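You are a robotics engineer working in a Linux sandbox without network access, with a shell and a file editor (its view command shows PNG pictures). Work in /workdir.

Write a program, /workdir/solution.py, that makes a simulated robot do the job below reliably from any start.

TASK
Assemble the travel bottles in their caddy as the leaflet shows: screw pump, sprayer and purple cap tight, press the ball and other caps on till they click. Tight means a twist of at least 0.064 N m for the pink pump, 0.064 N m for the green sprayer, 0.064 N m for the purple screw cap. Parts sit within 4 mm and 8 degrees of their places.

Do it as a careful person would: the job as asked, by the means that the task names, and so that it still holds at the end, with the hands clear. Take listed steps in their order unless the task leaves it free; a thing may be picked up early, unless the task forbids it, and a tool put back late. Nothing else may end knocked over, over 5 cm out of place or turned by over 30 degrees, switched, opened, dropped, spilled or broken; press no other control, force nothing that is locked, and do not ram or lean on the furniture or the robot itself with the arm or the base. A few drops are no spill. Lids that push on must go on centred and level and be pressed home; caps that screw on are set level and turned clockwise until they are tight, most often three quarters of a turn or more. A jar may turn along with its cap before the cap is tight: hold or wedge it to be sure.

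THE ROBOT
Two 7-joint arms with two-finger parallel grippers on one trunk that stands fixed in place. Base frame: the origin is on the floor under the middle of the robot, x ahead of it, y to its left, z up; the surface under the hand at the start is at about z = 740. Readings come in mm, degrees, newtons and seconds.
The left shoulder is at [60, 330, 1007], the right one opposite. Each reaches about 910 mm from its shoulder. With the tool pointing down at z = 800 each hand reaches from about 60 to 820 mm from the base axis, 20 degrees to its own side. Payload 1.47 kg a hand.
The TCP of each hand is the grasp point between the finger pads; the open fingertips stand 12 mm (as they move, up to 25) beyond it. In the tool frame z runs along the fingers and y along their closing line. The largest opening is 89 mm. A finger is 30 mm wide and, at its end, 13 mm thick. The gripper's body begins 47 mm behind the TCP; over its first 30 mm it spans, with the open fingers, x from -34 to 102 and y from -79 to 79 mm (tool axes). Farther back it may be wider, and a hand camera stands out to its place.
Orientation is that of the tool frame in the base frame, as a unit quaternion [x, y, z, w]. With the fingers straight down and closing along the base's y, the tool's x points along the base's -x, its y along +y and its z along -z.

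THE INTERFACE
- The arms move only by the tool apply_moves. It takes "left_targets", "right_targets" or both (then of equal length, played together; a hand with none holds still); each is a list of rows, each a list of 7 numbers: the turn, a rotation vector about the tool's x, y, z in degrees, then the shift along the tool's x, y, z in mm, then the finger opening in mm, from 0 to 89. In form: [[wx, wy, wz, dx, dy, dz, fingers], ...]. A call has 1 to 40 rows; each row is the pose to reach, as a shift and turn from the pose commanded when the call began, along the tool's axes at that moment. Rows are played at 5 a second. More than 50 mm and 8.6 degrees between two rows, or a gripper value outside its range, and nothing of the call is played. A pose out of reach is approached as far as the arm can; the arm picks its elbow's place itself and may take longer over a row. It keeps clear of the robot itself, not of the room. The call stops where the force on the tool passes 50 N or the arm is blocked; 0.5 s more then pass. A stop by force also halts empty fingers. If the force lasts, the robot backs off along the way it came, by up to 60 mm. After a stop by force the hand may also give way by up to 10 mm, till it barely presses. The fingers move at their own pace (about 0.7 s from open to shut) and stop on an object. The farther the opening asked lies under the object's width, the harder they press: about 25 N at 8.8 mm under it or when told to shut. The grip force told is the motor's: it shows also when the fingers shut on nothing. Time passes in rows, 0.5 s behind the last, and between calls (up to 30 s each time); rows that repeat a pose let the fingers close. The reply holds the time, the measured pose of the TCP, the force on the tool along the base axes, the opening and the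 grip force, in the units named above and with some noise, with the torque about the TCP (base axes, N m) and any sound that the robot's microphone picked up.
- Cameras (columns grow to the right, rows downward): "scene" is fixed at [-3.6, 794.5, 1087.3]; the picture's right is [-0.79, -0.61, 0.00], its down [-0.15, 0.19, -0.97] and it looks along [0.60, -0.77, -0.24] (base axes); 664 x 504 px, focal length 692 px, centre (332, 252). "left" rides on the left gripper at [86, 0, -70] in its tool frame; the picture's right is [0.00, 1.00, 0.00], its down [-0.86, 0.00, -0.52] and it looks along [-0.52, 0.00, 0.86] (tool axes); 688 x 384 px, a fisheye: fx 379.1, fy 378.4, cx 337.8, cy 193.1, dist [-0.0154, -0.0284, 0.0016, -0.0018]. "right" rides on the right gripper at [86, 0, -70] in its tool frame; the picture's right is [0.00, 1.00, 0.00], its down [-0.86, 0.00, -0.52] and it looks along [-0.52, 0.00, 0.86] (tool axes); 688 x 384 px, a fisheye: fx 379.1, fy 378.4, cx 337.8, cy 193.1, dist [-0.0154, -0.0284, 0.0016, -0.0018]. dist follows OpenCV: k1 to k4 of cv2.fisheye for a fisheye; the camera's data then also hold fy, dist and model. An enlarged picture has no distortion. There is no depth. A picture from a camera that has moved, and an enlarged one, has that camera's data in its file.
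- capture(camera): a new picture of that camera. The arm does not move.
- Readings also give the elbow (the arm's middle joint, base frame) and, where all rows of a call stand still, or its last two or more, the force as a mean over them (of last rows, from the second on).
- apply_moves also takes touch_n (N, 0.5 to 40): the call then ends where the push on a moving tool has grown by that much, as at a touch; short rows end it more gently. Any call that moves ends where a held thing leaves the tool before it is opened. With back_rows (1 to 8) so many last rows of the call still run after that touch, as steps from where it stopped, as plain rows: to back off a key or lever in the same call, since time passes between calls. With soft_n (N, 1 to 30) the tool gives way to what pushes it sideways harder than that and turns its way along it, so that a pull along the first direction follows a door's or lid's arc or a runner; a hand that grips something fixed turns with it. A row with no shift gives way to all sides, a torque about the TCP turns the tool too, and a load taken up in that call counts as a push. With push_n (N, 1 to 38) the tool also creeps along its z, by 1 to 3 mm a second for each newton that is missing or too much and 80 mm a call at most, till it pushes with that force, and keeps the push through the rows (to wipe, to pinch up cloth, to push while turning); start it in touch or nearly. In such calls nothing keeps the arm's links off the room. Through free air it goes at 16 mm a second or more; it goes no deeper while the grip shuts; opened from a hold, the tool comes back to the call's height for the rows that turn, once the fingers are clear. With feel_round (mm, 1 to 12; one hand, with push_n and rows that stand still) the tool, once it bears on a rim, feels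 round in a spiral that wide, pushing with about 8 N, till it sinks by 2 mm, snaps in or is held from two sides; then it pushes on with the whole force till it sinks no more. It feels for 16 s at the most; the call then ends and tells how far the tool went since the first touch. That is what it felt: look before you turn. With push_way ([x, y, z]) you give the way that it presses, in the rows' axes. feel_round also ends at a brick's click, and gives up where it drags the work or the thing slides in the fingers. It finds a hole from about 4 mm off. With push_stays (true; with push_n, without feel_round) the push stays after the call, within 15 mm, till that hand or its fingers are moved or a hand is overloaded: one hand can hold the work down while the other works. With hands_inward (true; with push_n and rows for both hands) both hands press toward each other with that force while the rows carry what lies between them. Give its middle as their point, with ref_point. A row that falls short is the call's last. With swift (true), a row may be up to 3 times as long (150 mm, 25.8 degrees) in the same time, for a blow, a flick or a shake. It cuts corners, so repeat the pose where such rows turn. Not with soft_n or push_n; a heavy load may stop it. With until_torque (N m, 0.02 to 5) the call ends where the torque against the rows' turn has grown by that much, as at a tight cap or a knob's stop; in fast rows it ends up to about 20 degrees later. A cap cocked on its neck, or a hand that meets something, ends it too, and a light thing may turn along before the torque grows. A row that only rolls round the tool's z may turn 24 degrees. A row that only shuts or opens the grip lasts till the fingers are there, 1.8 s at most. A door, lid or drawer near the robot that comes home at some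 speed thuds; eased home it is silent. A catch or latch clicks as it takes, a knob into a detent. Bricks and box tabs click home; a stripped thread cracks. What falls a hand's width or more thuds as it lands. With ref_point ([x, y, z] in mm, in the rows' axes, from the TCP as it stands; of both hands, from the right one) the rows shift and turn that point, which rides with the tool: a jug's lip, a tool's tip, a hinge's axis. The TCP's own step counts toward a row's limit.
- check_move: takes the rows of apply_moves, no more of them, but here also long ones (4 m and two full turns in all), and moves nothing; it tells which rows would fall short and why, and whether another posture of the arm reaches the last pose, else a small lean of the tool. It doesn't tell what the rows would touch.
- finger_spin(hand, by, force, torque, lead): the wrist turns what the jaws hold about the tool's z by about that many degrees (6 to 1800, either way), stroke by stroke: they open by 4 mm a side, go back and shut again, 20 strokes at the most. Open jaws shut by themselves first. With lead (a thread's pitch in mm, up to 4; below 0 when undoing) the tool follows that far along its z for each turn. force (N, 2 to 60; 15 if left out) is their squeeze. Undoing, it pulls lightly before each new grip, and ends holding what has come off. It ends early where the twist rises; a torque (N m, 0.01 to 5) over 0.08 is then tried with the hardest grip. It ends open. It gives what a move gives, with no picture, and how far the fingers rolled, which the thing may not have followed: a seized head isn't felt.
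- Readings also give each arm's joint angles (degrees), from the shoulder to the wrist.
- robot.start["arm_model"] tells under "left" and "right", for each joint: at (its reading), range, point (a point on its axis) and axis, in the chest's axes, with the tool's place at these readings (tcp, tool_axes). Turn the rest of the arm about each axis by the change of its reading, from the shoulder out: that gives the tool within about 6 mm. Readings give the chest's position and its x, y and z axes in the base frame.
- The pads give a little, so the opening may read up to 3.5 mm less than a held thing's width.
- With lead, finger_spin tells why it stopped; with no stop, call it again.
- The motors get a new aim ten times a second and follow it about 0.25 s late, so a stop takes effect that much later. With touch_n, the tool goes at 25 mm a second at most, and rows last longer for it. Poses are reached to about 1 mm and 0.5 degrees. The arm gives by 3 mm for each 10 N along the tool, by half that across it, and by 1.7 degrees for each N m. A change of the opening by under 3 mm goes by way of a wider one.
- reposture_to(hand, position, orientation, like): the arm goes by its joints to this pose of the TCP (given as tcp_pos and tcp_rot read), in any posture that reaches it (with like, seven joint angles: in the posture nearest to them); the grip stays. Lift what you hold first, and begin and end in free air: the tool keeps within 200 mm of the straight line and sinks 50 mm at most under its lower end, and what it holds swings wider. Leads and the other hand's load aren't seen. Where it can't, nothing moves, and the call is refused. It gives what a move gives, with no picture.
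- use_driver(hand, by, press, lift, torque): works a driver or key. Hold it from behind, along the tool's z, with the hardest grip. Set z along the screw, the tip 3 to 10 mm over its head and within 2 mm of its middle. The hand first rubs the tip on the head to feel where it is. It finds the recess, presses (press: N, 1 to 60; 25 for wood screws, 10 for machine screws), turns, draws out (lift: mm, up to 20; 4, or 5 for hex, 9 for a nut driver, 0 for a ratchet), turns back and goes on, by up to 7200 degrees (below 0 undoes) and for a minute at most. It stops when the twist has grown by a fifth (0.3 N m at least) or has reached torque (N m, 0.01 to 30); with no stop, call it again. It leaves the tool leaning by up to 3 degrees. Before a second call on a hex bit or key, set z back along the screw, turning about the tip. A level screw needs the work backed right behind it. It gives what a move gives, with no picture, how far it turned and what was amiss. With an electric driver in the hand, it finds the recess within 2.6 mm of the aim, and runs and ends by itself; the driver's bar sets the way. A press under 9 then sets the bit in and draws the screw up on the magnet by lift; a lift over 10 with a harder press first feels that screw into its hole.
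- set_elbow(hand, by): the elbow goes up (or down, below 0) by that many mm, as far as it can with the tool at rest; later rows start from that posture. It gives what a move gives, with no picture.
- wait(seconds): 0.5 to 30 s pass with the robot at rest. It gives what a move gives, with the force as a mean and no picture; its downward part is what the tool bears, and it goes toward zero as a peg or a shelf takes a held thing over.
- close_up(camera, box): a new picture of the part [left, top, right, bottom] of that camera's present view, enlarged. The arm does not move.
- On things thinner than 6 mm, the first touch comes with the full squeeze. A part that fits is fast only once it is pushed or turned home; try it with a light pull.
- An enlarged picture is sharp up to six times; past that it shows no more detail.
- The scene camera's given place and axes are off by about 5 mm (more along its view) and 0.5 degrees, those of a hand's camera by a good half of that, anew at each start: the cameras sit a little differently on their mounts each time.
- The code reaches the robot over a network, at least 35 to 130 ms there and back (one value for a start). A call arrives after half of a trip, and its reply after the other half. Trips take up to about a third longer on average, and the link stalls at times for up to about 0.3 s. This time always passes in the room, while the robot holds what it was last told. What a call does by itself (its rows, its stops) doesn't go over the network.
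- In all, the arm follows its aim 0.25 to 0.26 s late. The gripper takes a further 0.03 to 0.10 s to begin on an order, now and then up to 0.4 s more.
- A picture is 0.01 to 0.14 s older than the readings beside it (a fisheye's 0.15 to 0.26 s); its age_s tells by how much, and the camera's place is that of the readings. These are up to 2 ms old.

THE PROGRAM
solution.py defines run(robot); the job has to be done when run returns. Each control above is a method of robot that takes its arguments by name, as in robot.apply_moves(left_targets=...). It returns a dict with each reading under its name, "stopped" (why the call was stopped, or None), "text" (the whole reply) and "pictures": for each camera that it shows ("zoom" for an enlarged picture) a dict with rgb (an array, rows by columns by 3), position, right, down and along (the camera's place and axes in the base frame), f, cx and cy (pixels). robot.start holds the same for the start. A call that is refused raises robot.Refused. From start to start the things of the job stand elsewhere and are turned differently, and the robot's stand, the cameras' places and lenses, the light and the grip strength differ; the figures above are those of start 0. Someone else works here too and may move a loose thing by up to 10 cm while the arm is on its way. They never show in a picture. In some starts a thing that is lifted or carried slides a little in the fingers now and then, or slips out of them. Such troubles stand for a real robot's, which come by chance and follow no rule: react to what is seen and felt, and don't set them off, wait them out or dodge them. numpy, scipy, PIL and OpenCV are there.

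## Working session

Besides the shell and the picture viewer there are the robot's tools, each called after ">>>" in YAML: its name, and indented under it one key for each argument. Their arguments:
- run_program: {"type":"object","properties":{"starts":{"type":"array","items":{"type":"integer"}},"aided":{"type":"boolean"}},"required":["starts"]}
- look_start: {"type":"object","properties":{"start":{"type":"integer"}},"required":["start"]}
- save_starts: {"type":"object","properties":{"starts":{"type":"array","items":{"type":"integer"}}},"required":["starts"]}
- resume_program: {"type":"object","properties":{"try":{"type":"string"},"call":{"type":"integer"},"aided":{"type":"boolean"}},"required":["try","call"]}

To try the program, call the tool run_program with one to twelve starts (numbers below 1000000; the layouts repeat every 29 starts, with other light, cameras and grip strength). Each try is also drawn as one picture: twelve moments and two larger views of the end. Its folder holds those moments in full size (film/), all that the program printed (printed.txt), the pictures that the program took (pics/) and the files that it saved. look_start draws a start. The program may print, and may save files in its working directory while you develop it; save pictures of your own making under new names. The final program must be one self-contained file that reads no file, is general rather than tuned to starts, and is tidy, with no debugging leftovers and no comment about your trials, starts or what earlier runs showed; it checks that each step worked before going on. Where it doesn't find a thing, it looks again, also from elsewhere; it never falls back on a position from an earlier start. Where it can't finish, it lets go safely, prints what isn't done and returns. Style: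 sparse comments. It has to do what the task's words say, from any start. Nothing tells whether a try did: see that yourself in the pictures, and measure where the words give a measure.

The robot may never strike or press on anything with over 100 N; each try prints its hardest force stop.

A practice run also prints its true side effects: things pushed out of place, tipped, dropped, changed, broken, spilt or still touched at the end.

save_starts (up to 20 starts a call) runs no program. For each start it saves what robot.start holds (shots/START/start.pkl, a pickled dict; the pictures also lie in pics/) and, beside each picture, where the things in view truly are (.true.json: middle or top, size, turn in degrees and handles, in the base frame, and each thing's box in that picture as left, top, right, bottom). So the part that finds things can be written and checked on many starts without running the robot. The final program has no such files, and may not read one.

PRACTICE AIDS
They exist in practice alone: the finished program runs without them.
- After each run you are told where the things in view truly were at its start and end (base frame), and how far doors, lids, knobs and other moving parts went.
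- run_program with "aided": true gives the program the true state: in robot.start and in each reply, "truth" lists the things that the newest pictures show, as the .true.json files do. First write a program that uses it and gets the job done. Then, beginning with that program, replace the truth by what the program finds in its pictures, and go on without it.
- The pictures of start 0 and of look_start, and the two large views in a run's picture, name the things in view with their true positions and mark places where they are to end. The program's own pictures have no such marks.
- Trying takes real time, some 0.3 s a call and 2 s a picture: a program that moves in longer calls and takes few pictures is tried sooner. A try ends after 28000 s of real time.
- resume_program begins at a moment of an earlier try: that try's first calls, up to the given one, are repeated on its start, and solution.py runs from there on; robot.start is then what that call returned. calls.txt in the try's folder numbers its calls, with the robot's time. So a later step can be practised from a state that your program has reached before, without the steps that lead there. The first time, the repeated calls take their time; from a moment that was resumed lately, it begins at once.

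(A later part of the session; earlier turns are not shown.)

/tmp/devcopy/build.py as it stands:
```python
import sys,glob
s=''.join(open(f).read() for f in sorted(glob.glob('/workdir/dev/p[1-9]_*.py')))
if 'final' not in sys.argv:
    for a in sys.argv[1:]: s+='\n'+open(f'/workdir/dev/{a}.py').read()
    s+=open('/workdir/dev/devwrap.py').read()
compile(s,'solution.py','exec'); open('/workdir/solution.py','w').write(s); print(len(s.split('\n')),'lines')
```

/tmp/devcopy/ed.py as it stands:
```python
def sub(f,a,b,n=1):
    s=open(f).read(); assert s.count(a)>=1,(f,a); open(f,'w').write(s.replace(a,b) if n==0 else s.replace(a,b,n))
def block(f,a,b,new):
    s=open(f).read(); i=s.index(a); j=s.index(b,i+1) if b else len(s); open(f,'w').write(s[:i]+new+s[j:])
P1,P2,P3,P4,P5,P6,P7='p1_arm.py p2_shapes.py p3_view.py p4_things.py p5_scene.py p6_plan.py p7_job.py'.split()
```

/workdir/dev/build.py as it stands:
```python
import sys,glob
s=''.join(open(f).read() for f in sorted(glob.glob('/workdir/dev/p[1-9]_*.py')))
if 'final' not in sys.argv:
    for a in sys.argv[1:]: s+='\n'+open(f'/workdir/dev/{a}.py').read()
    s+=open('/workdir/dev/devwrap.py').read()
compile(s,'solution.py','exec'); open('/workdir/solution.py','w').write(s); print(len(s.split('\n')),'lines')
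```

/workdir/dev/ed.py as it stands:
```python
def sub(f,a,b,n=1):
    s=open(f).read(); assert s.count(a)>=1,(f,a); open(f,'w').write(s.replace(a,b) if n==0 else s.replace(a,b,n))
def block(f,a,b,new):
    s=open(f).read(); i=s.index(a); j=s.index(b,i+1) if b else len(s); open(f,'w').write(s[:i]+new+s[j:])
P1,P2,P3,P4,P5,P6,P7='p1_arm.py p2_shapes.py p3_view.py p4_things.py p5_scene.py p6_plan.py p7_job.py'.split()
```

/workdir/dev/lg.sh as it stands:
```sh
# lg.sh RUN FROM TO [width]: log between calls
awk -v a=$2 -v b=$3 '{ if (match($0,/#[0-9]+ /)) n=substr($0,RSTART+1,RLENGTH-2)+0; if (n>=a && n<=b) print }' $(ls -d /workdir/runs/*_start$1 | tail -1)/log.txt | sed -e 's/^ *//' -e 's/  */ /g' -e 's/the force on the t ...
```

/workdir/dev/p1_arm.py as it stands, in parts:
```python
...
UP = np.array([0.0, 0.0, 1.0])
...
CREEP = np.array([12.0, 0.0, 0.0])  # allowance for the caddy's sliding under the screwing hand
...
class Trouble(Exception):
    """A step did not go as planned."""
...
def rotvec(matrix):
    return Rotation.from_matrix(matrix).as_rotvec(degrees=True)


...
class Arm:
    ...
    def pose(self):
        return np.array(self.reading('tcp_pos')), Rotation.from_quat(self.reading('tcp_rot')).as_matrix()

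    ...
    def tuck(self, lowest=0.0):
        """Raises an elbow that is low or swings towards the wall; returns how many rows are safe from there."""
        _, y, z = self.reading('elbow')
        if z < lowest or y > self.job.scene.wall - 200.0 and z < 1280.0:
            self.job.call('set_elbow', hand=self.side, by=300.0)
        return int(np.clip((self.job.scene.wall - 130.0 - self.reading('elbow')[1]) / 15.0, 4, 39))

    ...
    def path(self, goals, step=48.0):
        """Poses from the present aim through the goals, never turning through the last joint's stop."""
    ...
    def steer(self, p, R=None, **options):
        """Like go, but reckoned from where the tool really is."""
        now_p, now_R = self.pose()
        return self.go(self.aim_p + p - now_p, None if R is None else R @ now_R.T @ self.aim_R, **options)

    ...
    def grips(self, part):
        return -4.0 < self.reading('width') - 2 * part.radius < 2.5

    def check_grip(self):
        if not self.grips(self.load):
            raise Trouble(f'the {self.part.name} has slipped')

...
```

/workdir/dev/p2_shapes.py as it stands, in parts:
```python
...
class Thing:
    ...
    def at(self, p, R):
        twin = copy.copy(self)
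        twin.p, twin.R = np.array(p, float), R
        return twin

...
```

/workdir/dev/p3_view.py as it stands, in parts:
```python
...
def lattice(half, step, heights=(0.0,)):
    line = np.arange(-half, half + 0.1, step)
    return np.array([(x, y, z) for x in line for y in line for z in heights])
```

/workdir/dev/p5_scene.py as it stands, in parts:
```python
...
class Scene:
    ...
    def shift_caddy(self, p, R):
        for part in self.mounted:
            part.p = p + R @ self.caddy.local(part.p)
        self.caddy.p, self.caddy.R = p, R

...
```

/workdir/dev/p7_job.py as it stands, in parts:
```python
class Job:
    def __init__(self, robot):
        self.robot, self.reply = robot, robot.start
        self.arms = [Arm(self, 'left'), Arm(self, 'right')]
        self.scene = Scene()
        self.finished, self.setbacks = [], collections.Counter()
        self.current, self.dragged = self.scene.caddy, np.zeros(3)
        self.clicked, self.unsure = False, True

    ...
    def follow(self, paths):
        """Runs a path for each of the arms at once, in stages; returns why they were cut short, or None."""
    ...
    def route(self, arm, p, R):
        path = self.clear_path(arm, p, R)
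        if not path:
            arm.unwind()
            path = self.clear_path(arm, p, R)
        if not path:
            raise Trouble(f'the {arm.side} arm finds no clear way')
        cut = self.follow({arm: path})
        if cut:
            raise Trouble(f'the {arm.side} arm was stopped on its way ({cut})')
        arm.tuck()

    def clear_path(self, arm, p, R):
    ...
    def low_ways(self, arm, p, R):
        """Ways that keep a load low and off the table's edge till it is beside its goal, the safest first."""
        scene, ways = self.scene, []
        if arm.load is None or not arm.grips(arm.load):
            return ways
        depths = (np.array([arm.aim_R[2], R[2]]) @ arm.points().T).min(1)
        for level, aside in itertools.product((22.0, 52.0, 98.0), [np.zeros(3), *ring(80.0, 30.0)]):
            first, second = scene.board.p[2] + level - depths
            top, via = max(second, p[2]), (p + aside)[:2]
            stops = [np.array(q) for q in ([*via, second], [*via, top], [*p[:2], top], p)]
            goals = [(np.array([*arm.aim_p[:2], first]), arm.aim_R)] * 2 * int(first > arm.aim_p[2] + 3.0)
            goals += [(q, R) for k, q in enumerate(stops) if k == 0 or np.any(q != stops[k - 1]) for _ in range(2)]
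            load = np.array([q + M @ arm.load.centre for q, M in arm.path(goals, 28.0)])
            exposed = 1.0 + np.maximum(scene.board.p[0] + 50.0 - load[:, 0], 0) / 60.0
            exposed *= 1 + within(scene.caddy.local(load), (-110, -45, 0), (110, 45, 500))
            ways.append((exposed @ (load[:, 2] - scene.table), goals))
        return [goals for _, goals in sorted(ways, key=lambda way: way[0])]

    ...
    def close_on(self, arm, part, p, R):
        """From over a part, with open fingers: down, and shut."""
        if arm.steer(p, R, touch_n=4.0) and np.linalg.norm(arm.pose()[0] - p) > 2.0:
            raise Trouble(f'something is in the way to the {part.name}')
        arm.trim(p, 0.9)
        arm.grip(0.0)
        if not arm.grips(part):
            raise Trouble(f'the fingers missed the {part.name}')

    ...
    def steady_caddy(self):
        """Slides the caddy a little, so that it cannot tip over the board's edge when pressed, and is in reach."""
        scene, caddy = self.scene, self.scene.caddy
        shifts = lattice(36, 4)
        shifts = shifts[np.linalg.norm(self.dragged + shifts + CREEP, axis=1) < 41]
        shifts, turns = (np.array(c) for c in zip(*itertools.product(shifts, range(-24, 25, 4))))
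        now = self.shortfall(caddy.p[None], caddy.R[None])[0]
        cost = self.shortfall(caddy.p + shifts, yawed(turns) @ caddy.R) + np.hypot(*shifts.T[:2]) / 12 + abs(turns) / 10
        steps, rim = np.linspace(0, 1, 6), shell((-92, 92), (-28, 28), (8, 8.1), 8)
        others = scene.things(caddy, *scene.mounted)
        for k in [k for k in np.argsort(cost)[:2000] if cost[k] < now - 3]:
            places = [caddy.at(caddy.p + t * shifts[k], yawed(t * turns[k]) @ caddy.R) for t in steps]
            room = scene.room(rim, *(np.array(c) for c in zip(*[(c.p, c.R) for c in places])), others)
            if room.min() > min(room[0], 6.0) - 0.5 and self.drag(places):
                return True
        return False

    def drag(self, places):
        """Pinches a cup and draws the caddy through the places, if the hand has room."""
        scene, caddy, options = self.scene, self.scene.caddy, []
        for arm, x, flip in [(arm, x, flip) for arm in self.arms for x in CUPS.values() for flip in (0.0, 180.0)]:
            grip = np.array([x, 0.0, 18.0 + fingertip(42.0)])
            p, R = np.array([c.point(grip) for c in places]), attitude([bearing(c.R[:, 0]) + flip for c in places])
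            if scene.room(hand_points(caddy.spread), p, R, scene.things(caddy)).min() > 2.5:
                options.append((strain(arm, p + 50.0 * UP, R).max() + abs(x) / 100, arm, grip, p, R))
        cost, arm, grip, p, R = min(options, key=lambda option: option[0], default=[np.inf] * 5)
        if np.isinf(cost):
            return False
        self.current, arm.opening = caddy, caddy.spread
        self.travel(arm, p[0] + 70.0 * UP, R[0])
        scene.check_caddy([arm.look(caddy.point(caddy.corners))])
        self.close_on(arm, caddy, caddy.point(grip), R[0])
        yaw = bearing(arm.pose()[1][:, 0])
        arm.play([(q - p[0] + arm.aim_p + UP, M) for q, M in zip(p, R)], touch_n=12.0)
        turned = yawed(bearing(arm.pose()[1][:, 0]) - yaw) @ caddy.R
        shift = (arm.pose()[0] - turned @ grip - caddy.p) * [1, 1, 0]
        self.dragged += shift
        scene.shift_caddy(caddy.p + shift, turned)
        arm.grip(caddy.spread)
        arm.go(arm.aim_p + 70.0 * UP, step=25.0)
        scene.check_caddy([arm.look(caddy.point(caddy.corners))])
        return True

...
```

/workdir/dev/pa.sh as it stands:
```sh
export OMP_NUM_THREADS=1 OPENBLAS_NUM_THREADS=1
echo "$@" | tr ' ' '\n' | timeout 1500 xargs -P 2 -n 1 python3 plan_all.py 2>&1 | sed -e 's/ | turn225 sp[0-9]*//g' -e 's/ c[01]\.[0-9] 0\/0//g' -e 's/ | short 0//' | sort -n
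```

```bash
cd /workdir/dev; for s in 311 318; do echo == $s; grep -n -E "TROUBLE|> drag|= drag|found caddy|> steady|> screw|> put_on|> put_down" ../runs/038_start$s/log.txt | sed -e 's/  */ /g' | cut -c1-130; done; grep -E "fit caddy" ../runs/038_start311/log.txt | sed -e 's/  */ /g' | awk '{print}' | cut -c1-140 | awk 'NR%4==1' | head -30
```

```text
== 311
38: found caddy p[397. -2.8 747.2] tilt 0.0 az 176 ERR[-0. 0.2 -0.8] truetilt 0
50:> steady_caddy
51: > drag (caddy,caddy,caddy,caddy)
68: = drag True cpu 0.5
70:> steady_caddy
87: > put_on pink bottle (0.00,18,(left,left))
117: !! TROUBLE the pink bottle has slipped
128: > put_down left pink bottle
176: found caddy p[386.3 36.9 747.2] tilt 0.0 az -164 ERR[ 0.3 -0.1 -0.8] truetilt 0
188:> steady_caddy
189: > drag (caddy,caddy,caddy,caddy)
203: = drag True cpu 0.5
205:> steady_caddy
206: > drag (caddy,caddy,caddy,caddy)
223: = drag True cpu 0.5
243: > put_on green bottle (0.00,18,(left,left))
275: !! TROUBLE the green bottle has slipped
286: > put_down left green bottle
331: found caddy p[390.1 23.4 747.2] tilt 0.0 az -123 ERR[ 0.1 1.4 -0.8] truetilt 0
343:> steady_caddy
362: > put_on purple bottle (0.00,18,(left,left))
437: > put_on pink bottle (2.82,585,(right,right))
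489: !! TROUBLE the pink bottle does not sit right
529: > put_on green bottle (0.00,19,(right,right))
603: > put_on pink pump (5.19,345,(left,left))
670: > screw left pink pump
792: > put_down right green sprayer
845: > put_on green sprayer (6.17,434,(left,left))
915: !! TROUBLE the green sprayer met something on its way down
926: > put_down left green sprayer
972: found caddy p[391.2 21.6 747.2] tilt 0.0 az -124 ERR[ 0.2 1.6 -0.8] truetilt 0
984:> steady_caddy
1003: > put_on green sprayer (5.27,345,(right,right))
1073: > screw left green sprayer
1172: > put_on roller ball (-2.59,32,(right,right))
1199: !! TROUBLE the right arm was stopped on its way (stopped in row 10 (right hand): the held thing left the tool; the commanded
1239: found caddy p[394.5 18.6 747.2] tilt 0.0 az -124 ERR[-0.5 0.6 -0.8] truetilt 0
1251:> steady_caddy
1271: > put_on roller ball (-4.24,32,(left,left))
1357: > put_on purple screw cap (1.10,42,(right,right))
1437: > screw right purple screw cap
1539: > put_on green cap (1.75,36,(left,left))
1623: > put_on pink cap (1.03,36,(left,left))
== 318
27: found caddy p[488.5 80.8 747.2] tilt 0.0 az -51 ERR[-0.5 0.8 -0.8] truetilt 0
39:> steady_caddy
40: > drag (caddy,caddy,caddy,caddy)
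54: = drag True cpu 0.6
56:> steady_caddy
73: > put_on pink bottle (0.00,18,(left,left))
140: > put_on green bottle (0.03,18,(left,left))
209: > put_on purple bottle (0.00,19,(left,left))
240: !! TROUBLE the purple bottle has slipped
251: > put_down left purple bottle
290: found caddy p[467.9 38.6 747.2] tilt 0.0 az -60 ERR[-0.1 -0.4 -0.8] truetilt 0
302:> steady_caddy
303: > drag (caddy,caddy,caddy,caddy)
319: = drag True cpu 0.6
321:> steady_caddy
341: > put_on purple bottle (2.79,585,(right,right))
411: > put_on pink pump (5.37,434,(left,left))
426: !! TROUBLE the pink pump is not where it was
458: found caddy p[486.8 45.5 747.2] tilt 0.0 az -60 ERR[-0.2 -0.5 -0.8] truetilt 0
470:> steady_caddy
503: > put_down left green sprayer
534: > put_on green sprayer (5.13,246,(left,left))
602: > screw left green sprayer
695: > put_on pink pump (7.43,535,(left,left))
759: > screw left pink pump
856: > put_on roller ball (-1.97,32,(right,right))
940: > put_on purple screw cap (4.48,537,(left,left))
1003: > screw right purple screw cap
1103: > put_on green cap (6.26,711,(right,right))
1189: > put_on pink cap (1.82,64,(left,left))
 fit caddy [29, 36, 13, 11, 41, 31] like 0.57 moved [0.4 0.8 0. ] p[397. -2.8 747.2] tilt 0.0 az 176 ERR[-0. 0.2 -0.8] truetilt 0
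 fit caddy [123, 131, 137, 118, 125, 139] like 0.57 moved [-0.4 0.6 0. ] p[386.3 36.9 747.2] tilt 0.0 az -164 ERR[ 0.3 -0.1 -0.8] truetilt 0
 fit caddy [169] like 0.50 moved [ 0.4 -0. 0. ] p[391.8 19.9 747.2] tilt 0.0 az -123 ERR[-0.2 -0.1 -0.8] truetilt 0
 fit caddy [269, 273, 289] like 0.49 moved [ 0.5 0.5 -0. ] p[389.4 21.9 747.2] tilt 0.0 az -123 ERR[-0.6 -0.1 -0.8] truetilt 0
 fit caddy [348] like 0.56 moved [-0.3 -0.4 -0. ] p[388.4 21. 747.2] tilt 0.0 az -123 ERR[-1.6 -1. -0.8] truetilt 0
 fit caddy [404] like 0.56 moved [0.2 0.6 0. ] p[389.7 22.1 747.2] tilt 0.0 az -123 ERR[-0.3 0.1 -0.8] truetilt 0
 fit caddy [477, 480] like 0.60 moved [ 0.9 -0.5 0. ] p[390.4 22.3 747.2] tilt 0.0 az -124 ERR[ 0.4 0.3 -0.8] truetilt 0
 fit caddy [596, 600] like 0.54 moved [-0.2 0. -0. ] p[391.7 20.9 747.2] tilt 0.0 az -124 ERR[ 0.7 0.9 -0.8] truetilt 0
 fit caddy [708, 712, 727] like 0.62 moved [0.1 0.4 0. ] p[390.4 20.7 747.2] tilt 0.0 az -124 ERR[-0.6 0.7 -0.8] truetilt 0
 fit caddy [790, 793] like 0.56 moved [ 0.5 -0.8 -0. ] p[393.6 18.5 747.2] tilt 0.0 az -124 ERR[ 0.6 0.5 -0.8] truetilt 0
 fit caddy [900, 904] like 0.55 moved [-0.1 -0.8 -0. ] p[394.4 17.9 747.2] tilt 0.0 az -124 ERR[-0.6 -0.1 -0.8] truetilt 0
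 fit caddy [949, 953, 969] like 0.56 moved [-0. 0.1 -0. ] p[394.2 17.6 747.2] tilt 0.0 az -124 ERR[ 0.2 -0.4 -0.8] truetilt 0
 fit caddy [1040, 1043] like 0.51 moved [0.7 1. 0. ] p[395.9 21.6 747.2] tilt 0.0 az -124 ERR[-0.1 0.6 -0.8] truetilt 0
 fit caddy [1111] like 0.46 moved [ 0.1 -0.3 -0. ] p[397.1 22.3 747.2] tilt 0.0 az -124 ERR[ 0.1 0.3 -0.8] truetilt 0
 fit caddy [1162, 1166] like 0.52 moved [-0. -0.1 0. ] p[397.2 22. 747.2] tilt 0.0 az -124 ERR[ 0.2 -0. -0.8] truetilt 0
```

```bash
cd /workdir/dev; sed -n '50,71p;87,128p' ../runs/038_start311/log.txt | sed -e 's/  */ /g' -e 's/ j \[[^]]*\]//' | cut -c1-190; echo ....; sed -n '188,224p' ../runs/038_start311/log.txt | sed -e 's/  */ /g' -e 's/ j \[[^]]*\]//'| cut -c1-190
```

```text
> steady_caddy
 > drag (caddy,caddy,caddy,caddy)
 #45 ELBOW left [-43.2, 368.7, 1283.2] [ 11 -31 -21 128 -10 81 11] []
 > route left [397. -2.8 858.9] yaw-4/lean0
 #47 l 4 t57 [389.2 251.9 994.9] F [-0.2 1.3 -0.3] Tz -0.01 w 52.0 g 0.0 
 #48 l 5 t58 [393.6 80.7 931.9] F [ 0.1 -0.2 -0.3] Tz 0.03 w 52.0 g 0.2 
 #49 l 5 t60 [396.6 -4.3 858.8] F [ 0.3 0.1 -0.3] Tz 0.0 w 52.0 g 0.1 
 > check_caddy (v51)
 fit caddy [51] like 0.52 moved [-0.3 -0.5 0. ] p[396.7 -3.4 747.2] tilt 0.0 az 176 ERR[-0.3 -0.4 -0.8] truetilt 0
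 > close_on left caddy [396.7 -3.4 788.9] yaw-4/lean0
 #52 l 2 {'touch_n': 4.0} t66 [395.4 -3.3 786.9] F [-1.7 -0.2 -0.8] Tz 0.02 w 52.0 g 0.1 
 #53 l 2 t67 [397.3 -3.2 789. ] F [ 0.2 -0.1 0.3] Tz -0.01 w 52.0 g 0.1 
 #54 l 1 t68 [397.3 -3.1 789. ] F [ 0.5 0. -0.6] Tz 0.01 w 42.5 g 27.7 
 #55 l 6 {'touch_n': 12.0} t70 [417.5 -1.6 790.2] F [0.8 0.6 0.4] Tz 0.02 w 42.5 g 27.6 
 #56 l 1 t71 [417.6 -2. 790.6] F [ 0.4 -0.7 -0.8] Tz 0.0 w 51.5 g 0.1 
 #57 l 3 t72 [417.7 -2.7 861.1] F [-0.2 0.1 0.3] Tz 0.02 w 51.5 g 0.0 
 > check_caddy (v59)
 fit caddy [59] like 0.51 moved [ 0.1 -1. 0. ] p[417.6 -2.6 747.2] tilt 0.0 az 176 ERR[-0.4 -0.6 -0.8] truetilt 0
 = drag True cpu 0.5
 = steady_caddy True cpu 0.5
> steady_caddy
 = steady_caddy False cpu 0.0
 > put_on pink bottle (0.00,18,(left,left))
 > examine left pink bottle 
 > route left [498.1 19.4 888.8] yaw-16/lean15
 #71 l 7 t82 [499.8 19.9 887.3] F [-0.3 0.5 0.8] Tz -0.02 w 51.5 g 0.0 
 > route left [455.8 -32.9 888.8] yaw-39/lean15
 #75 l 6 t86 [455.5 -32.8 888.8] F [ 0.5 -0.2 0.1] Tz 0.02 w 51.5 g 0.1 
 = examine (v73,v77) cpu 0.4
 > check_caddy (v73,v77) pink
 fit caddy [73, 77] like 0.59 moved [-0.7 0.2 0. ] p[416.8 -2.5 747.2] tilt 0.0 az 176 ERR[-1.2 -0.5 -0.8] truetilt 0
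 > take pink bottle (0.00,18,(left,left))
 > route left [380.4 -97.7 861.8] yaw-53/lean0
 #79 l 8 t90 [380.2 -97.6 862.3] F [0.4 0.1 0. ] Tz 0.0 w 43.5 g 0.1 
 > check_loose (v81) pink bottle
 fit pink bottle [81] like 0.60 moved [-0.1 0.6 -0. ] p[380.4 -97.1 747.1] tilt 0.0 az 4 ERR[-0.6 -0.1 -0.9] truetilt 0
 #82 l 1 t92 [380.2 -97. 834.3] F [-0.5 0.1 -0.8] Tz -0.01 w 43.5 g 0.0 
 > close_on left pink bottle [380.4 -97.1 806.8] yaw-53/lean0
 #83 l 1 {'touch_n': 4.0} t93 [380.4 -96.4 806.3] F [-0.8 -0.5 -0.1] Tz -0.01 w 43.5 g 0.2 
 #84 l 1 t94 [380.3 -96.4 806.4] F [0.2 0.6 0.2] Tz -0.01 w 33.5 g 27.7 
 #85 l 1 t95 [379.4 -96.8 812.4] F [-0.1 -0.3 -1.3] Tz -0.03 w 33.5 g 28.0 
 > way_out left [ 0. 0. 25.]
 = way_out (([380.2 -96.9 824.7],yaw-53/lean0),([380.2 -96.9 837.2],yaw-53/lean0)) cpu 0.1
 #86 l 2 {'touch_n': 2.5} t97 [379.7 -96.4 836.7] F [-0.7 0.7 -0.9] Tz -0.02 w 33.5 g 27.8 
 = take left cpu 0.2
 > bring left pink bottle 40.01 
 > route left [475.8 -5.9 852.5] yaw-39/lean0
 #89 l 12 t100 [475. -6.9 855.9] F [ 1.5 -2.4 2.4] Tz 0.03 w 16.5 g 28.0 
 > check_load left v91
 fit pink bottle [91] like 0.03 moved [ 0.1 0.1 -0. ] p[475.6 -7.3 796.6] tilt 0.3 az 141 ERR[ 22.5 -20.2 23.6] truetilt 27
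 fit pink bottle [91] like 0.14 moved [-0.6 -0.8 -0.3] p[475. -8. 781.3] tilt 0.2 az 141 ERR[ 22. -21.1 8.3] truetilt 27
 = bring v91 cpu 0.2
 !! TROUBLE the pink bottle has slipped
> withdraw
 > rise left
 > way_out left [ 0. 0. 70.]
 = way_out (([475.8 -5.9 870. ],yaw-39/lean0),([475.8 -5.9 887.5],yaw-39/lean0),([475.8 -5.9 905. ],yaw-39/lean0),([475.8 -5.9 922.5],yaw-39/lean0)) cpu 0.1
 #92 l 4 t103 [475.5 -5.6 921.8] F [ 0.1 -0.6 0.1] Tz 0.01 w 16.5 g 27.8 
 #93 r 1 t104 [ 301.9 -599.1 1059.9] F [-0.2 -0.6 1. ] Tz -0.01 w 88.6 g 0.0 
 > rise right
> shelve left
 > best_shelf pink bottle pink bottle True
 = best_shelf (pink bottle,(left)) cpu 2.5
 > put_down left pink bottle
....
> steady_caddy
 > drag (caddy,caddy,caddy,caddy)
 > route right [386.3 36.9 858.9] yaw16/lean0
 #144 r 16 t174 [386.3 37.2 855.4] F [-0.1 -0.2 0.2] Tz 0.02 w 51.8 g 0.0 
 > check_caddy (v146)
 fit caddy [146] like 0.51 moved [-1.8 -0.4 0. ] p[384.5 36.5 747.2] tilt 0.0 az -164 ERR[-1.5 -0.5 -0.8] truetilt 0
 > close_on right caddy [384.5 36.5 788.9] yaw16/lean0
 #147 r 2 {'touch_n': 4.0} t179 [383.5 38.1 789.5] F [-1.4 0.1 0.1] Tz -0.01 w 51.8 g 0.1 
 #148 r 2 t180 [385. 36.4 788.7] F [ 0.8 0.5 -0.3] Tz -0.02 w 51.8 g 0.1 
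 #149 r 1 t181 [384.6 35.8 788.9] F [-0.3 0.2 1. ] Tz 0.01 w 42.4 g 28.7 
 #150 r 6 {'touch_n': 12.0} t183 [389.5 19.2 791. ] F [-1.3 0.2 0.1] Tz -0.01 w 42.4 g 28.1 
 #151 r 1 t184 [389.5 19.4 791.3] F [-0.5 1.1 -0.1] Tz 0.0 w 51.5 g 0.0 
 #152 r 3 t185 [389.4 18.8 861. ] F [1.4 0.5 0.5] Tz 0.0 w 51.5 g 0.0 
 > check_caddy (v154)
 fit caddy [154] like 0.50 moved [0.9 0.6 0. ] p[390.4 19.8 747.2] tilt 0.0 az -140 ERR[-0.6 -0.2 -0.8] truetilt 0
 = drag True cpu 0.5
 = steady_caddy True cpu 0.5
> steady_caddy
 > drag (caddy,caddy,caddy,caddy)
 > route right [390.4 19.8 858.9] yaw40/lean0
 #156 r 1 t188 [389.7 19.6 859.2] F [-0.9 0.3 -0.3] Tz -0.01 w 51.5 g 0.1 
 > check_caddy (v158)
 fit caddy [158] like 0.49 moved [0. 0. 0.] p[390.5 19.8 747.2] tilt 0.0 az -140 ERR[-0.5 -0.2 -0.8] truetilt 0
 > close_on right caddy [390.5 19.8 788.9] yaw40/lean0
 #159 r 2 {'touch_n': 4.0} t193 [386.9 19.4 788.9] F [ 0.3 -0.1 0.1] Tz -0.01 w 51.5 g 0.0 
 #160 r 2 t194 [391.7 19.6 789. ] F [-0.1 -0.1 1. ] Tz 0.01 w 51.5 g 0.0 
 #161 r 2 t195 [391.7 19.6 789.1] F [-0.3 0. 0.2] Tz -0.01 w 51.5 g 0.0 
 #162 r 2 t196 [391.7 19.6 789.1] F [1.2 0.3 0.1] Tz 0.03 w 51.5 g 0.1 
 #163 r 2 t196 [390.7 19.9 788.9] F [ 0.4 -0.6 0.1] Tz 0.01 w 51.5 g 0.1 
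 #164 r 1 t198 [391.7 19.7 789. ] F [ 0.2 -0.3 -0.6] Tz 0.0 w 42.4 g 27.7 
 #165 r 6 {'touch_n': 12.0} t200 [391.4 19.9 790.1] F [-0.4 0. -0.3] Tz -0.02 w 42.4 g 28.0 
 #166 r 1 t201 [391.4 20. 790. ] F [ 1. -0.1 0.8] Tz -0.03 w 51.4 g 0.1 
 #167 r 3 t202 [391.5 19.9 859.9] F [-0.4 0.1 0.4] Tz 0.0 w 51.4 g 0.1 
 > check_caddy (v169)
 fit caddy [169] like 0.50 moved [ 0.4 -0. 0. ] p[391.8 19.9 747.2] tilt 0.0 az -123 ERR[-0.2 -0.1 -0.8] truetilt 0
 = drag True cpu 0.5
 = steady_caddy True cpu 0.5
```

```bash
cd /workdir/dev; grep -n -B12 -m1 "purple bottle has slipped" ../runs/038_start318/log.txt | sed -e 's/  */ /g' -e 's/ j \[[^]]*\]//' | cut -c1-170;  grep -n -B10 -m1 "green bottle has slipped" ../runs/038_start311/log.txt | sed -e 's/  */ /g' -e 's/ j \[[^]]*\]//' | cut -c1-170; python3 show.py 3 420 s311 91 206 s318 159
```

```text
228- #153 l 1 t176 [558.2 282.6 808.4] F [-0.1 -0.2 -0.7] Tz 0.0 w 34.1 g 20.4 
229- > way_out left [-0. -0. 25.]
230- = way_out (([558.2 282.7 820.8],yaw-6/lean0),([558.2 282.7 833.3],yaw-6/lean0)) cpu 0.2
231- #154 l 2 {'touch_n': 2.5} t178 [557.7 282.1 835.3] F [-0.4 0. -0.5] Tz 0.02 w 34.1 g 19.9 
232- = take left cpu 0.3
233- > bring left purple bottle 40.01 
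234- > route left [534.4 34.2 848.2] yaw-32/lean0
235- #157 l 14 t182 [534.9 34.3 848.4] F [0.5 1.7 1. ] Tz -0.07 w 16.1 g 20.2 
236- > check_load left v159
237- fit purple bottle [159] like 0.00 moved [-0. -0. 0.] p[535.1 34.2 793.4] tilt 0.3 az 148 ERR[ 29.9 -18.9 23.4] truetilt 53
238- fit purple bottle [159] like 0.11 moved [ 0.2 0.3 -0.9] p[535. 34.7 789.5] tilt 0.6 az 148 ERR[ 30.2 -18.6 19.5] truetilt 53
239- = bring v159 cpu 0.2
240: !! TROUBLE the purple bottle has slipped
265- #200 l 2 {'touch_n': 2.5} t234 [456.2 122.1 838.7] F [ 0. 0.5 -0.1] Tz 0.01 w 33.6 g 27.9 
266- = take left cpu 0.2
267- > bring left green bottle 40.01 
268- > route left [390.9 20. 853.4] yaw-43/lean0
269- #203 l 9 t238 [390.5 21.2 853.6] F [-0.5 -0.1 0.5] Tz 0.01 w 15.9 g 27.8 
270- #204 l 2 t238 [390.5 21.2 853.7] F [ 0.3 -0.6 0.3] Tz 0.01 w 15.9 g 27.6 
271- > check_load left v206
272- fit green bottle [206] like 0.33 moved [-0.4 -0.1 0.1] p[390.4 21.3 793.7] tilt 0.3 az 137 ERR[-1.7 1.1 29.7] truetilt 5
273- fit green bottle [206] like 0.40 moved [-0.2 -0.2 -0. ] p[390.5 21. 796.5] tilt 0.5 az 137 ERR[-1.7 0.8 32.5] truetilt 5
274- = bring v206 cpu 0.2
275: !! TROUBLE the green bottle has slipped
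```

View /workdir/dev/v.png

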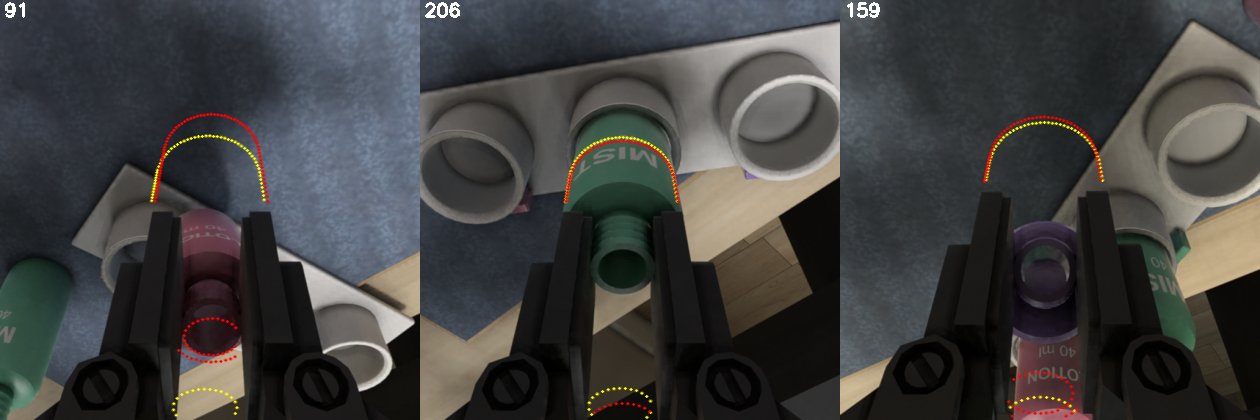

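```bash
cd /workdir/dev; python3 - <<'E'
from ed import *
sub(P7,'''        cut = self.follow({arm: path})
        if cut:
            raise Trouble(f'the {arm.side} arm was stopped on its way ({cut})')
        arm.tuck()
''','''        # A load that has slid down would strike the caddy, so the grip is checked before each step near the goal.
        carrying, spots = arm.carries(), np.array([q[:2] for q, _ in path])
        steps = (np.hypot(*np.diff(spots, axis=0).T) > 8.0) & (np.hypot(*(spots[:-1] - p[:2]).T) < 90.0)
        ends = [*np.flatnonzero(steps & carrying) + 1, len(path)]
        for first, last in zip([0, *ends], ends):
            cut = self.follow({arm: path[first:last]})
            if cut:
                raise Trouble(f'the {arm.side} arm was stopped on its way ({cut})')
            if carrying:
                arm.check_grip()
        arm.tuck()
''')
sub(P1,'''    def check_grip(self):
        if not self.grips(self.load):''','''    def carries(self):
        return self.load is not None and self.grips(self.load)

    def check_grip(self):
        if not self.carries():''')
sub(P7,"if arm.load is None or not arm.grips(arm.load):","if not arm.carries():")
sub(P7,"arm.grips(arm.load)","arm.carries()",0)
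sub(P7,'''        shifts = lattice(36, 4)
        shifts = shifts[np.linalg.norm(self.dragged + shifts + CREEP, axis=1) < 41]
        shifts, turns = (np.array(c) for c in zip(*itertools.product(shifts, range(-24, 25, 4))))
''','''        self.origin = self.origin or caddy.at(caddy.p, caddy.R)
        moved, turned = caddy.p + CREEP - self.origin.p, rotvec(caddy.R @ self.origin.R.T)[2]
        shifts = [s for s in lattice(36, 4) if np.linalg.norm(moved + s) <= max(41.0, np.linalg.norm(moved))]
        turns = [t for t in range(-24, 25, 4) if abs(turned + t) <= max(24.5, abs(turned))]
        shifts, turns = (np.array(c) for c in zip(*itertools.product(shifts, turns)))
''')
sub(P7,'''        shift = (arm.pose()[0] - turned @ grip - caddy.p) * [1, 1, 0]
        self.dragged += shift
        scene.shift_caddy(caddy.p + shift, turned)
''','''        scene.shift_caddy(np.array([*(arm.pose()[0] - turned @ grip)[:2], caddy.p[2]]), turned)
''')
sub(P7,"self.current, self.dragged = self.scene.caddy, np.zeros(3)","self.current, self.origin = self.scene.caddy, None")
E
grep -n "dragged" *.py; grep -n "carries" p*.py; grep -n "def lattice" -A6 p3_view.py; cat x_drop.py
```

```text
plan_all.py:47:        c=sc.caddy; out.append('DRAG %.0f mm %.0f deg short %.0f->%.0f'%(np.linalg.norm(places[-1].p-c.p),angle(c.R[:,0],places[-1].R[:,0]),job.shortfall(c.p[None],c.R[None])[0],job.shortfall(places[-1].p[None],places[-1].R[None])[0])); job.dragged+=places[-1].p-c.p; sc.shift_caddy(places[-1].p,places[-1].R); return True
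p1_arm.py:274:    def carries(self):
p1_arm.py:278:        if not self.carries():
p7_job.py:64:        carrying, spots = arm.carries(), np.array([q[:2] for q, _ in path])
p7_job.py:108:        if not arm.carries():
p7_job.py:404:        self.bring(arm, place, 25.0 if arm.carries() else 55.0)
p7_job.py:409:        if arm.pose()[0][2] > rest[2] + 20.0 and arm.carries():
p7_job.py:634:            if arm.part and not arm.carries() and arm.reading('width') < 2.5:
223:def lattice(half, step, heights=(0.0,)):
224-    line = np.arange(-half, half + 0.1, step)
225-    return np.array([(x, y, z) for x in line for y in line for z in heights])
# practice only: opens the fingers once at a random moment of some carries, to exercise the recovery
_call = Job.call
_D = {}
def _dcall(self, name, **k):
    if 'rng' not in _D:
        _D['rng'] = np.random.default_rng(int(abs(self.robot.start['left_tcp_pos'][0]) * 10) + SEED)
        _D['when'] = {p.name: _D['rng'].uniform(0, 45) for p in self.scene.parts if _D['rng'].random() < CHANCE[p.kind]}
    arm = next((a for a in self.arms if a.part and a.opening == 0 and a.side + '_targets' in k), None)
    if name == 'apply_moves' and arm and arm.part.name in _D['when'] and 'push_n' not in k:
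        rows = k[arm.side + '_targets']; left = _D['when'][arm.part.name]
        if left >= len(rows): _D['when'][arm.part.name] -= len(rows)
        else:
            del _D['when'][arm.part.name]; n = int(left)
            rows = rows[:n] + [r[:6] + [float(arm.load.spread)] for r in (rows + rows[-1:] * 2)[n:n + 2]]
            _call(self, name, **{**k, arm.side + '_targets': rows})
            reply = _call(self, name, **{arm.side + '_targets': [[0.] * 7]})
            c = arm.held().centre; print('DROP', _S['n'], arm.part.name, c.round(), 'local', self.scene.board.local(c).round()); LOG('DROP', arm.part.name, c)
            reply['stopped'] = 'dropped'
            return reply
    return _call(self, name, **k)
Job.call = _dcall
SEED = 1; CHANCE = dict(bottle=.5, pump=.5, ball=1., cap=.6)
```

```bash
cd /workdir/dev; f(){ sed -e 's/  */ /g' -e 's/ j \[[^]]*\]//' -e 's/the force on the tool changed by as much as was asked; the commanded pose is now the pose measured/touch/' | cut -c1-175; }; grep -B22 -m1 "TROUBLE something is in the way" ../runs/038_start309/log.txt | f; echo; grep -B42 -m1 "TROUBLE the green sprayer met" ../runs/038_start311/log.txt | f; echo; grep -B8 -A10 -m1 "TROUBLE the pink bottle does not" ../runs/038_start311/log.txt | f
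```

```text
 > plan pink pump
 > study pink pump None
 > examine right pink pump 
 > route right [ 625.1 -287. 877.7] yaw-16/lean15
 #326 r 14 t404 [ 622. -289.2 875.2] F [-0.1 -0.9 -0.1] Tz 0.0 w 34.8 g 0.1 
 > route right [ 577.9 -292.6 877.7] yaw-61/lean15
 #330 r 6 t407 [ 579.3 -292.5 879.6] F [-1.1 1. 0.1] Tz -0.01 w 34.8 g 0.1 
 = examine (v328,v332) cpu 0.3
 > check_loose (v328,v332) pink pump
 fit pink pump [328, 332] like 0.56 moved [-0.6 -0.5 1.8] p[ 596.4 -261.9 754.4] tilt 95.4 az -70 ERR[-1.5 0.3 0.9] truetilt 96
 > plan pink pump 8.00
 > relay pink pump True
 > best_shelf pink pump pink pump True
 = best_shelf (pink pump,(right,right)) cpu 2.1
 > take pink pump (3.06,181,(right,right))
 > route right [ 611.9 -305.4 824.6] yaw110/lean15
 #337 r 10 t415 [ 614.2 -304.7 824.3] F [-0.3 0.3 1.1] Tz 0.02 w 21.7 g 0.0 
 > check_loose (v339) pink pump
 fit pink pump [339] like 0.62 moved [ 1.8 0.3 -0. ] p[ 598.1 -261.6 754.4] tilt 95.4 az -70 ERR[0.3 0.5 0.9] truetilt 96
 #340 r 1 t417 [ 612.3 -305.9 797.8] F [-0.3 -0.1 0.2] Tz 0.0 w 21.7 g 0.1 
 > close_on right pink pump [ 613.7 -305.1 769.6] yaw110/lean15
 #341 r 1 {'touch_n': 4.0} t419 [ 615.2 -305.6 768.2] F [-1.4 -1.4 3.4] Tz 0.03 w 21.7 g 0.0 ["stopped in row 1 (right hand): the force on the tool changed by as much as was a
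 !! TROUBLE something is in the way to the pink pump

 > way_out left [ 0. 0. 70.]
 = way_out (([ 456.6 -115.1 825.9],yaw-135/lean58),([ 456.6 -115.1 843.4],yaw-135/lean58),([ 456.6 -115.1 860.9],yaw-135/lean58),([ 456.6 -115.1 878.4],yaw-135/lean58)) cpu 0.
 #612 l 4 t741 [ 456.2 -115.4 878.2] F [-0.5 -0.5 0. ] Tz 0.01 w 24.8 g 28.1 
 #613 l 3 t742 [ 456.5 -116.6 988.3] F [-0.2 0.6 -1.3] Tz -0.03 w 24.8 g 28.0 
 #614 REPOSTURE left t746 [ 429.9 130.2 1040.3] [-79 27 120 116 -24 79 20] [126.2, 427.0, 1279.3] []
 #616 ELBOW left [62.5, 345.2, 1303.8] [-135 12 165 117 -3 74 3] []
 > rise left
 #617 REPOSTURE left t750 [ 429.9 130. 1039.9] [-79 27 120 116 -24 79 20] [125.4, 431.4, 1280.7] []
 > route left [392.9 -0.2 915.6] yaw-88/lean48
 #619 l 4 t751 [443.2 85.7 972.9] F [ 0.4 0.4 -0.1] Tz -0.01 w 24.8 g 28.3 
 #620 l 6 t753 [469.1 15.2 862.8] F [ 0.3 0.2 -0.3] Tz 0.02 w 24.8 g 28.3 
 #621 l 11 t756 [394. 1. 915.8] F [-0.9 -0.1 0.4] Tz 0.04 w 24.8 g 27.9 
 > check_load left v623
 fit green sprayer [623] like 0.30 moved [0.5 0. 0.1] p[394.1 20.5 895.4] tilt 0.1 az 92 ERR[ 0.1 5.5 -3.1] truetilt 7
 fit green sprayer [623] like 0.49 moved [ 0.1 -0.2 0.3] p[394.3 16.9 898.3] tilt 2.4 az 92 ERR[ 0.3 1.6 -0.2] truetilt 7
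 = bring v623 cpu 0.5
 > check_caddy (v596,v600,v623) green
 fit caddy [596, 600, 623] like 0.57 moved [-0.3 -0.3 -0. ] p[391.4 20.6 747.2] tilt 0.0 az -124 ERR[ 0.4 0.6 -0.8] truetilt 0
 fit green bottle [596, 600, 623] like 0.71 moved [0.1 0. 0. ] p[391.9 20.6 751.2] tilt 0.0 az 0 ERR[-0.1 0.6 -0.8] truetilt 0
 > insert left green sprayer
 #624 l 1 t758 [391.6 2.9 915.6] F [0.5 0.3 0.7] Tz 0.01 w 24.8 g 27.8 
 > thread left [392.5 3.9 847.6]
 #625 l 2 t759 [391.8 3. 915.5] F [ 0.3 -0.6 0.8] Tz 0.0 w 24.8 g 28.1 
 #626 l 2 t760 [392. 3.9 915.5] F [-0.1 -1.4 0. ] Tz 0.02 w 24.8 g 27.9 
 #627 l 2 {'touch_n': 3.0} t762 [392.6 3.9 894.5] F [-0.6 -0.8 1. ] Tz 0.0 w 24.8 g 27.9 ["stopped in row 1 (left hand): the force on the tool changed by as much as was asked;
 #628 l 1 t763 [391.7 3.8 899. ] F [ 0.1 0.6 -0.6] Tz 0.0 w 24.8 g 28.4 
 #629 l 2 t764 [392.8 1.7 900. ] F [-0.2 1. -0.3] Tz -0.03 w 24.8 g 27.2 
 #630 l 2 t765 [392.4 0.7 898.9] F [0.1 1. 0.4] Tz 0.03 w 24.8 g 27.7 
 #631 l 2 {'touch_n': 3.0} t766 [392.4 0.3 881.1] F [ 0. -0.8 0.9] Tz 0.0 w 24.8 g 27.8 ["stopped in row 1 (left hand): the force on the tool changed by as much as was asked; 
 #632 l 1 t767 [392.8 1.3 885.3] F [ 0.5 -0.9 0.9] Tz 0.0 w 24.8 g 28.2 
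 #633 l 2 t768 [392.3 6. 886.9] F [ 0. -1.7 -1.1] Tz -0.04 w 24.8 g 27.8 
 #634 l 2 t769 [392.4 6. 887. ] F [ 0.3 0. -0.3] Tz -0.03 w 24.8 g 28.0 
 #635 l 2 t770 [391.7 6.9 886.3] F [ 0.3 -1.1 -0.4] Tz 0.03 w 24.8 g 27.8 
 #636 l 1 {'touch_n': 3.0} t771 [392.3 6.4 882.9] F [0.2 0.3 0.7] Tz 0.02 w 24.8 g 28.1 ["stopped in row 1 (left hand): the force on the tool changed by as much as was asked; 
 #637 l 1 t772 [392.4 7.1 888.3] F [-0.1 -0.1 -0.6] Tz 0.03 w 24.8 g 28.1 
 #638 l 2 t773 [389.1 4.6 888.7] F [ 0.5 -0.6 1.2] Tz -0.02 w 24.8 g 27.5 
 #639 l 1 {'touch_n': 3.0} t774 [390.1 3.7 882.1] F [-0.5 -0.7 0.8] Tz 0.02 w 24.8 g 27.7 ["stopped in row 1 (left hand): the force on the tool changed by as much as was asked
 #640 l 1 t775 [390.1 4.3 886.3] F [ 0.3 -0.6 0.1] Tz 0.0 w 24.8 g 27.8 
 #641 l 2 t776 [394.2 4.7 886.6] F [-0.3 -1. 0.2] Tz -0.03 w 24.8 g 27.4 
 #642 l 2 t777 [396.3 4.3 887.6] F [-1. -0.8 0.6] Tz -0.01 w 24.8 g 27.8 
 #643 l 1 {'touch_n': 3.0} t778 [395.9 4.2 881.6] F [ 0.2 -0.1 -0.1] Tz -0.02 w 24.8 g 27.8 ["stopped in row 1 (left hand): the force on the tool changed by as much as was ask
 #644 l 1 t778 [395.2 3.8 886.5] F [-0.1 0.5 -1.3] Tz 0.03 w 24.8 g 27.7 
 !! TROUBLE the green sprayer met something on its way down

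 #345 r 1 t419 [406.9 66.8 809.4] F [-0.7 0.4 -0.4] Tz 0.03 w 43.7 g 0.0 
 #346 r 3 t420 [407.3 66.1 857.6] F [-0.1 -0.4 0. ] Tz 0.0 w 43.7 g 0.1 
 > verify right pink bottle
 > check_mounted (v348) pink bottle
 > check_caddy (v348) pink (pink bottle)
 fit caddy [348] like 0.56 moved [-0.3 -0.4 -0. ] p[388.4 21. 747.2] tilt 0.0 az -123 ERR[-1.6 -1. -0.8] truetilt 0
 fit pink bottle [348] like 0.62 moved [-0. 0.1 -5. ] p[420.4 70.6 746.2] tilt 1.1 az -0 ERR[-0.9 -1. -5.8] truetilt 0
 fit pink bottle [348] like 0.63 moved [-0. 0.1 -5. ] p[420.4 70.7 746.2] tilt 1.1 az -0 ERR[-0.9 -1. -5.8] truetilt 0
 !! TROUBLE the pink bottle does not sit right
 > examine right pink bottle 
 > route right [446. 48.3 941.8] yaw25/lean15
 #350 r 11 t425 [445.9 47.8 940.9] F [ 0.1 -0.2 1. ] Tz -0.01 w 43.7 g 0.2 
 #353 ELBOW right [291.9, -172.8, 1107.0] [ 24 65 62 37 141 -93 -149] []
 > route right [396. 93.3 941.8] yaw48/lean15
 #355 r 7 t429 [396.2 93.5 940.4] F [ 0.1 0.7 -0.3] Tz 0.02 w 43.7 g 0.1 
 = examine (v352,v357) cpu 0.3
 > check_mounted (v352,v357) pink bottle
 > check_caddy (v352,v357) pink (pink bottle)
 fit caddy [352, 357] like 0.59 moved [0.7 0.1 0. ] p[389.1 21.2 747.2] tilt 0.0 az -123 ERR[-0.9 -0.8 -0.8] truetilt 0
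```

```bash
cd /workdir/dev; python3 - <<'E'
from ed import *
sub('plan_all.py'," job.dragged+=places[-1].p-c.p;","")
sub(P7,'''        if arm.steer(p, R, touch_n=4.0) and np.linalg.norm(arm.pose()[0] - p) > 2.0:
''','''        if arm.steer(p, R, touch_n=4.0) and np.linalg.norm(arm.pose()[0] - p + 1.5 * UP) > 3.3:
''')
E
python3 build.py; bash pa.sh 21 25 6
```

```text
2074 lines
6 cpu42 DRAG 34 mm 0 deg short 11->0 | grB:l | puB:l c1.6 13/35 | pkB:l c1.4 21/20 | DOWN | pkB:l c2.7 35/55 | pk pump:r c1.8 28/15 | DOWN | pk pump:r c6.5 58/48 | gr sprayer:l c0.5 6/10 | DOWN | gr sprayer:l c6.4 58/48 | ball:r c-2.0 0/0 | pu cap:r | gr cap:l c2.0 0/0 | pk cap:r
21 cpu27 DRAG 20 mm 0 deg short 19->0 | pkB:l | grB:l | puB:l | pk pump:l c4.8 55/35 | gr sprayer:r c1.3 8/20 | DOWN | gr sprayer:r c6.9 58/48 | ball:r c-2.6 0/0 | pu cap:r | gr cap:l | pk cap:r
25 cpu54 DRAG 46 mm 0 deg short 43->0 | pkB:l | grB:l | puB:l | pk pump:l c6.1 45/48 | gr sprayer:r c2.6 20/20 | DOWN | gr sprayer:l c6.6 58/48 | ball:r c-2.6 0/0 | pu cap:r c1.8 20/20 | DOWN | pu cap:r c3.9 42/48 | gr cap:r | pk cap:r c2.3 20/20
```

>>> run_program:
  starts: [311,318]
  aided: true

```text
start 311: the program ran to its end; ended at 913 s after 765 calls; force stops 0; side effects: none; picture: runs/039_start311/film.png
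truly, at the start (base frame, mm): white bottle caddy middle [397.0, -3.0, 762.0], turned 176.0 degrees; pink travel bottle middle [381.0, -97.0, 786.0], turned -37.0 degrees; green travel bottle middle [457.0, 123.0, 786.0], turned -14.0 degrees; purple travel bottle middle [612.0, 50.0, 786.0], turned 99.0 degrees; pink pump middle [460.0, -366.0, 761.0], turned -152.0 degrees; pink bottle cap middle [374.0, -237.0, 762.0], turned -36.0 degrees; green sprayer middle [633.0, -174.0, 758.0], turned 57.0 degrees; green bottle cap middle [318.0, -289.0, 753.0], turned 133.0 degrees; white roller ball middle [570.0, -175.0, 769.0], turned -90.0 degrees; purple screw cap middle [597.0, -98.0, 763.0], turned 82.0 degrees; wooden pump rack middle [570.0, -250.0, 780.0], turned -90.0 degrees; blue felt board middle [485.0, -90.0, 744.0], turned -90.0 degrees; folded lilac t-shirt middle [519.0, -584.0, 769.0], turned -89.0 degrees; folded lilac t-shirt middle [536.0, -579.0, 749.0], turned -91.0 degrees
truly, at the end (base frame, mm): white bottle caddy middle [425.0, 2.0, 762.0], turned 176.0 degrees; pink travel bottle middle [485.0, -2.0, 790.0], turned -39.0 degrees; green travel bottle middle [425.0, 2.0, 790.0], turned -33.0 degrees; purple travel bottle middle [365.0, 7.0, 790.0], turned 74.0 degrees; pink pump middle [485.0, -2.0, 810.0], turned -62.0 degrees; pink bottle cap middle [485.0, -2.0, 847.0], turned 0.0 degrees; green sprayer middle [425.0, 2.0, 809.0], turned 120.0 degrees; green bottle cap middle [425.0, 2.0, 846.0], turned 173.0 degrees; white roller ball middle [365.0, 7.0, 832.0], turned -92.0 degrees; purple screw cap middle [365.0, 7.0, 832.0], turned 148.0 degrees; lilac t-shirt middle [597.0, 399.0, 788.0]; white washing basket middle [575.0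, 390.0, 785.0], turned 180.0 degrees; folded lilac t-shirt middle [519.0, -584.0, 769.0], turned -89.0 degrees; folded lilac t-shirt middle [536.0, -579.0, 749.0], turned -91.0 degrees
All parts are in place and fast.
finished 9 calls 765 sim 912.9 cpu 78

start 318: the program ran to its end; ended at 1158 s after 933 calls; force stops 0; side effects: none; picture: runs/039_start318/film.png
truly, at the start (base frame, mm): white bottle caddy middle [489.0, 80.0, 762.0], turned -51.0 degrees; pink travel bottle middle [543.0, 219.0, 786.0], turned -161.0 degrees; green travel bottle middle [578.0, 368.0, 778.0], turned -120.0 degrees; purple travel bottle middle [559.0, 283.0, 786.0], turned -162.0 degrees; pink pump middle [710.0, 148.0, 761.0], turned -47.0 degrees; pink bottle cap middle [530.0, -57.0, 762.0], turned -90.0 degrees; green sprayer middle [654.0, 103.0, 761.0], turned 75.0 degrees; green bottle cap middle [681.0, -253.0, 753.0], turned 174.0 degrees; white roller ball middle [670.0, -25.0, 769.0], turned -90.0 degrees; purple screw cap middle [425.0, -39.0, 752.0], turned 87.0 degrees; blue felt board middle [585.0, 60.0, 744.0], turned -90.0 degrees; wooden pump rack middle [670.0, -100.0, 780.0], turned -90.0 degrees
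truly, at the end (base frame, mm): white bottle caddy middle [510.0, 73.0, 762.0], turned -51.0 degrees; pink travel bottle middle [472.0, 121.0, 790.0], turned -138.0 degrees; green travel bottle middle [510.0, 74.0, 790.0], turned 142.0 degrees; purple travel bottle middle [547.0, 27.0, 790.0], turned 164.0 degrees; pink pump middle [472.0, 121.0, 810.0], turned -68.0 degrees; pink bottle cap middle [472.0, 121.0, 847.0], turned -93.0 degrees; green sprayer middle [510.0, 74.0, 809.0], turned -156.0 degrees; green bottle cap middle [510.0, 74.0, 846.0], turned -48.0 degrees; purple screw cap middle [547.0, 27.0, 832.0], turned 116.0 degrees
TROUBLE 371 the right arm was stopped on its way (out of reach)
Setback: the right arm was stopped on its way (out of reach).
TROUBLE 805 the fingers missed the green cap
Setback: the fingers missed the green cap.
All parts are in place and fast.
finished 9 calls 933 sim 1158.0 cpu 141
```

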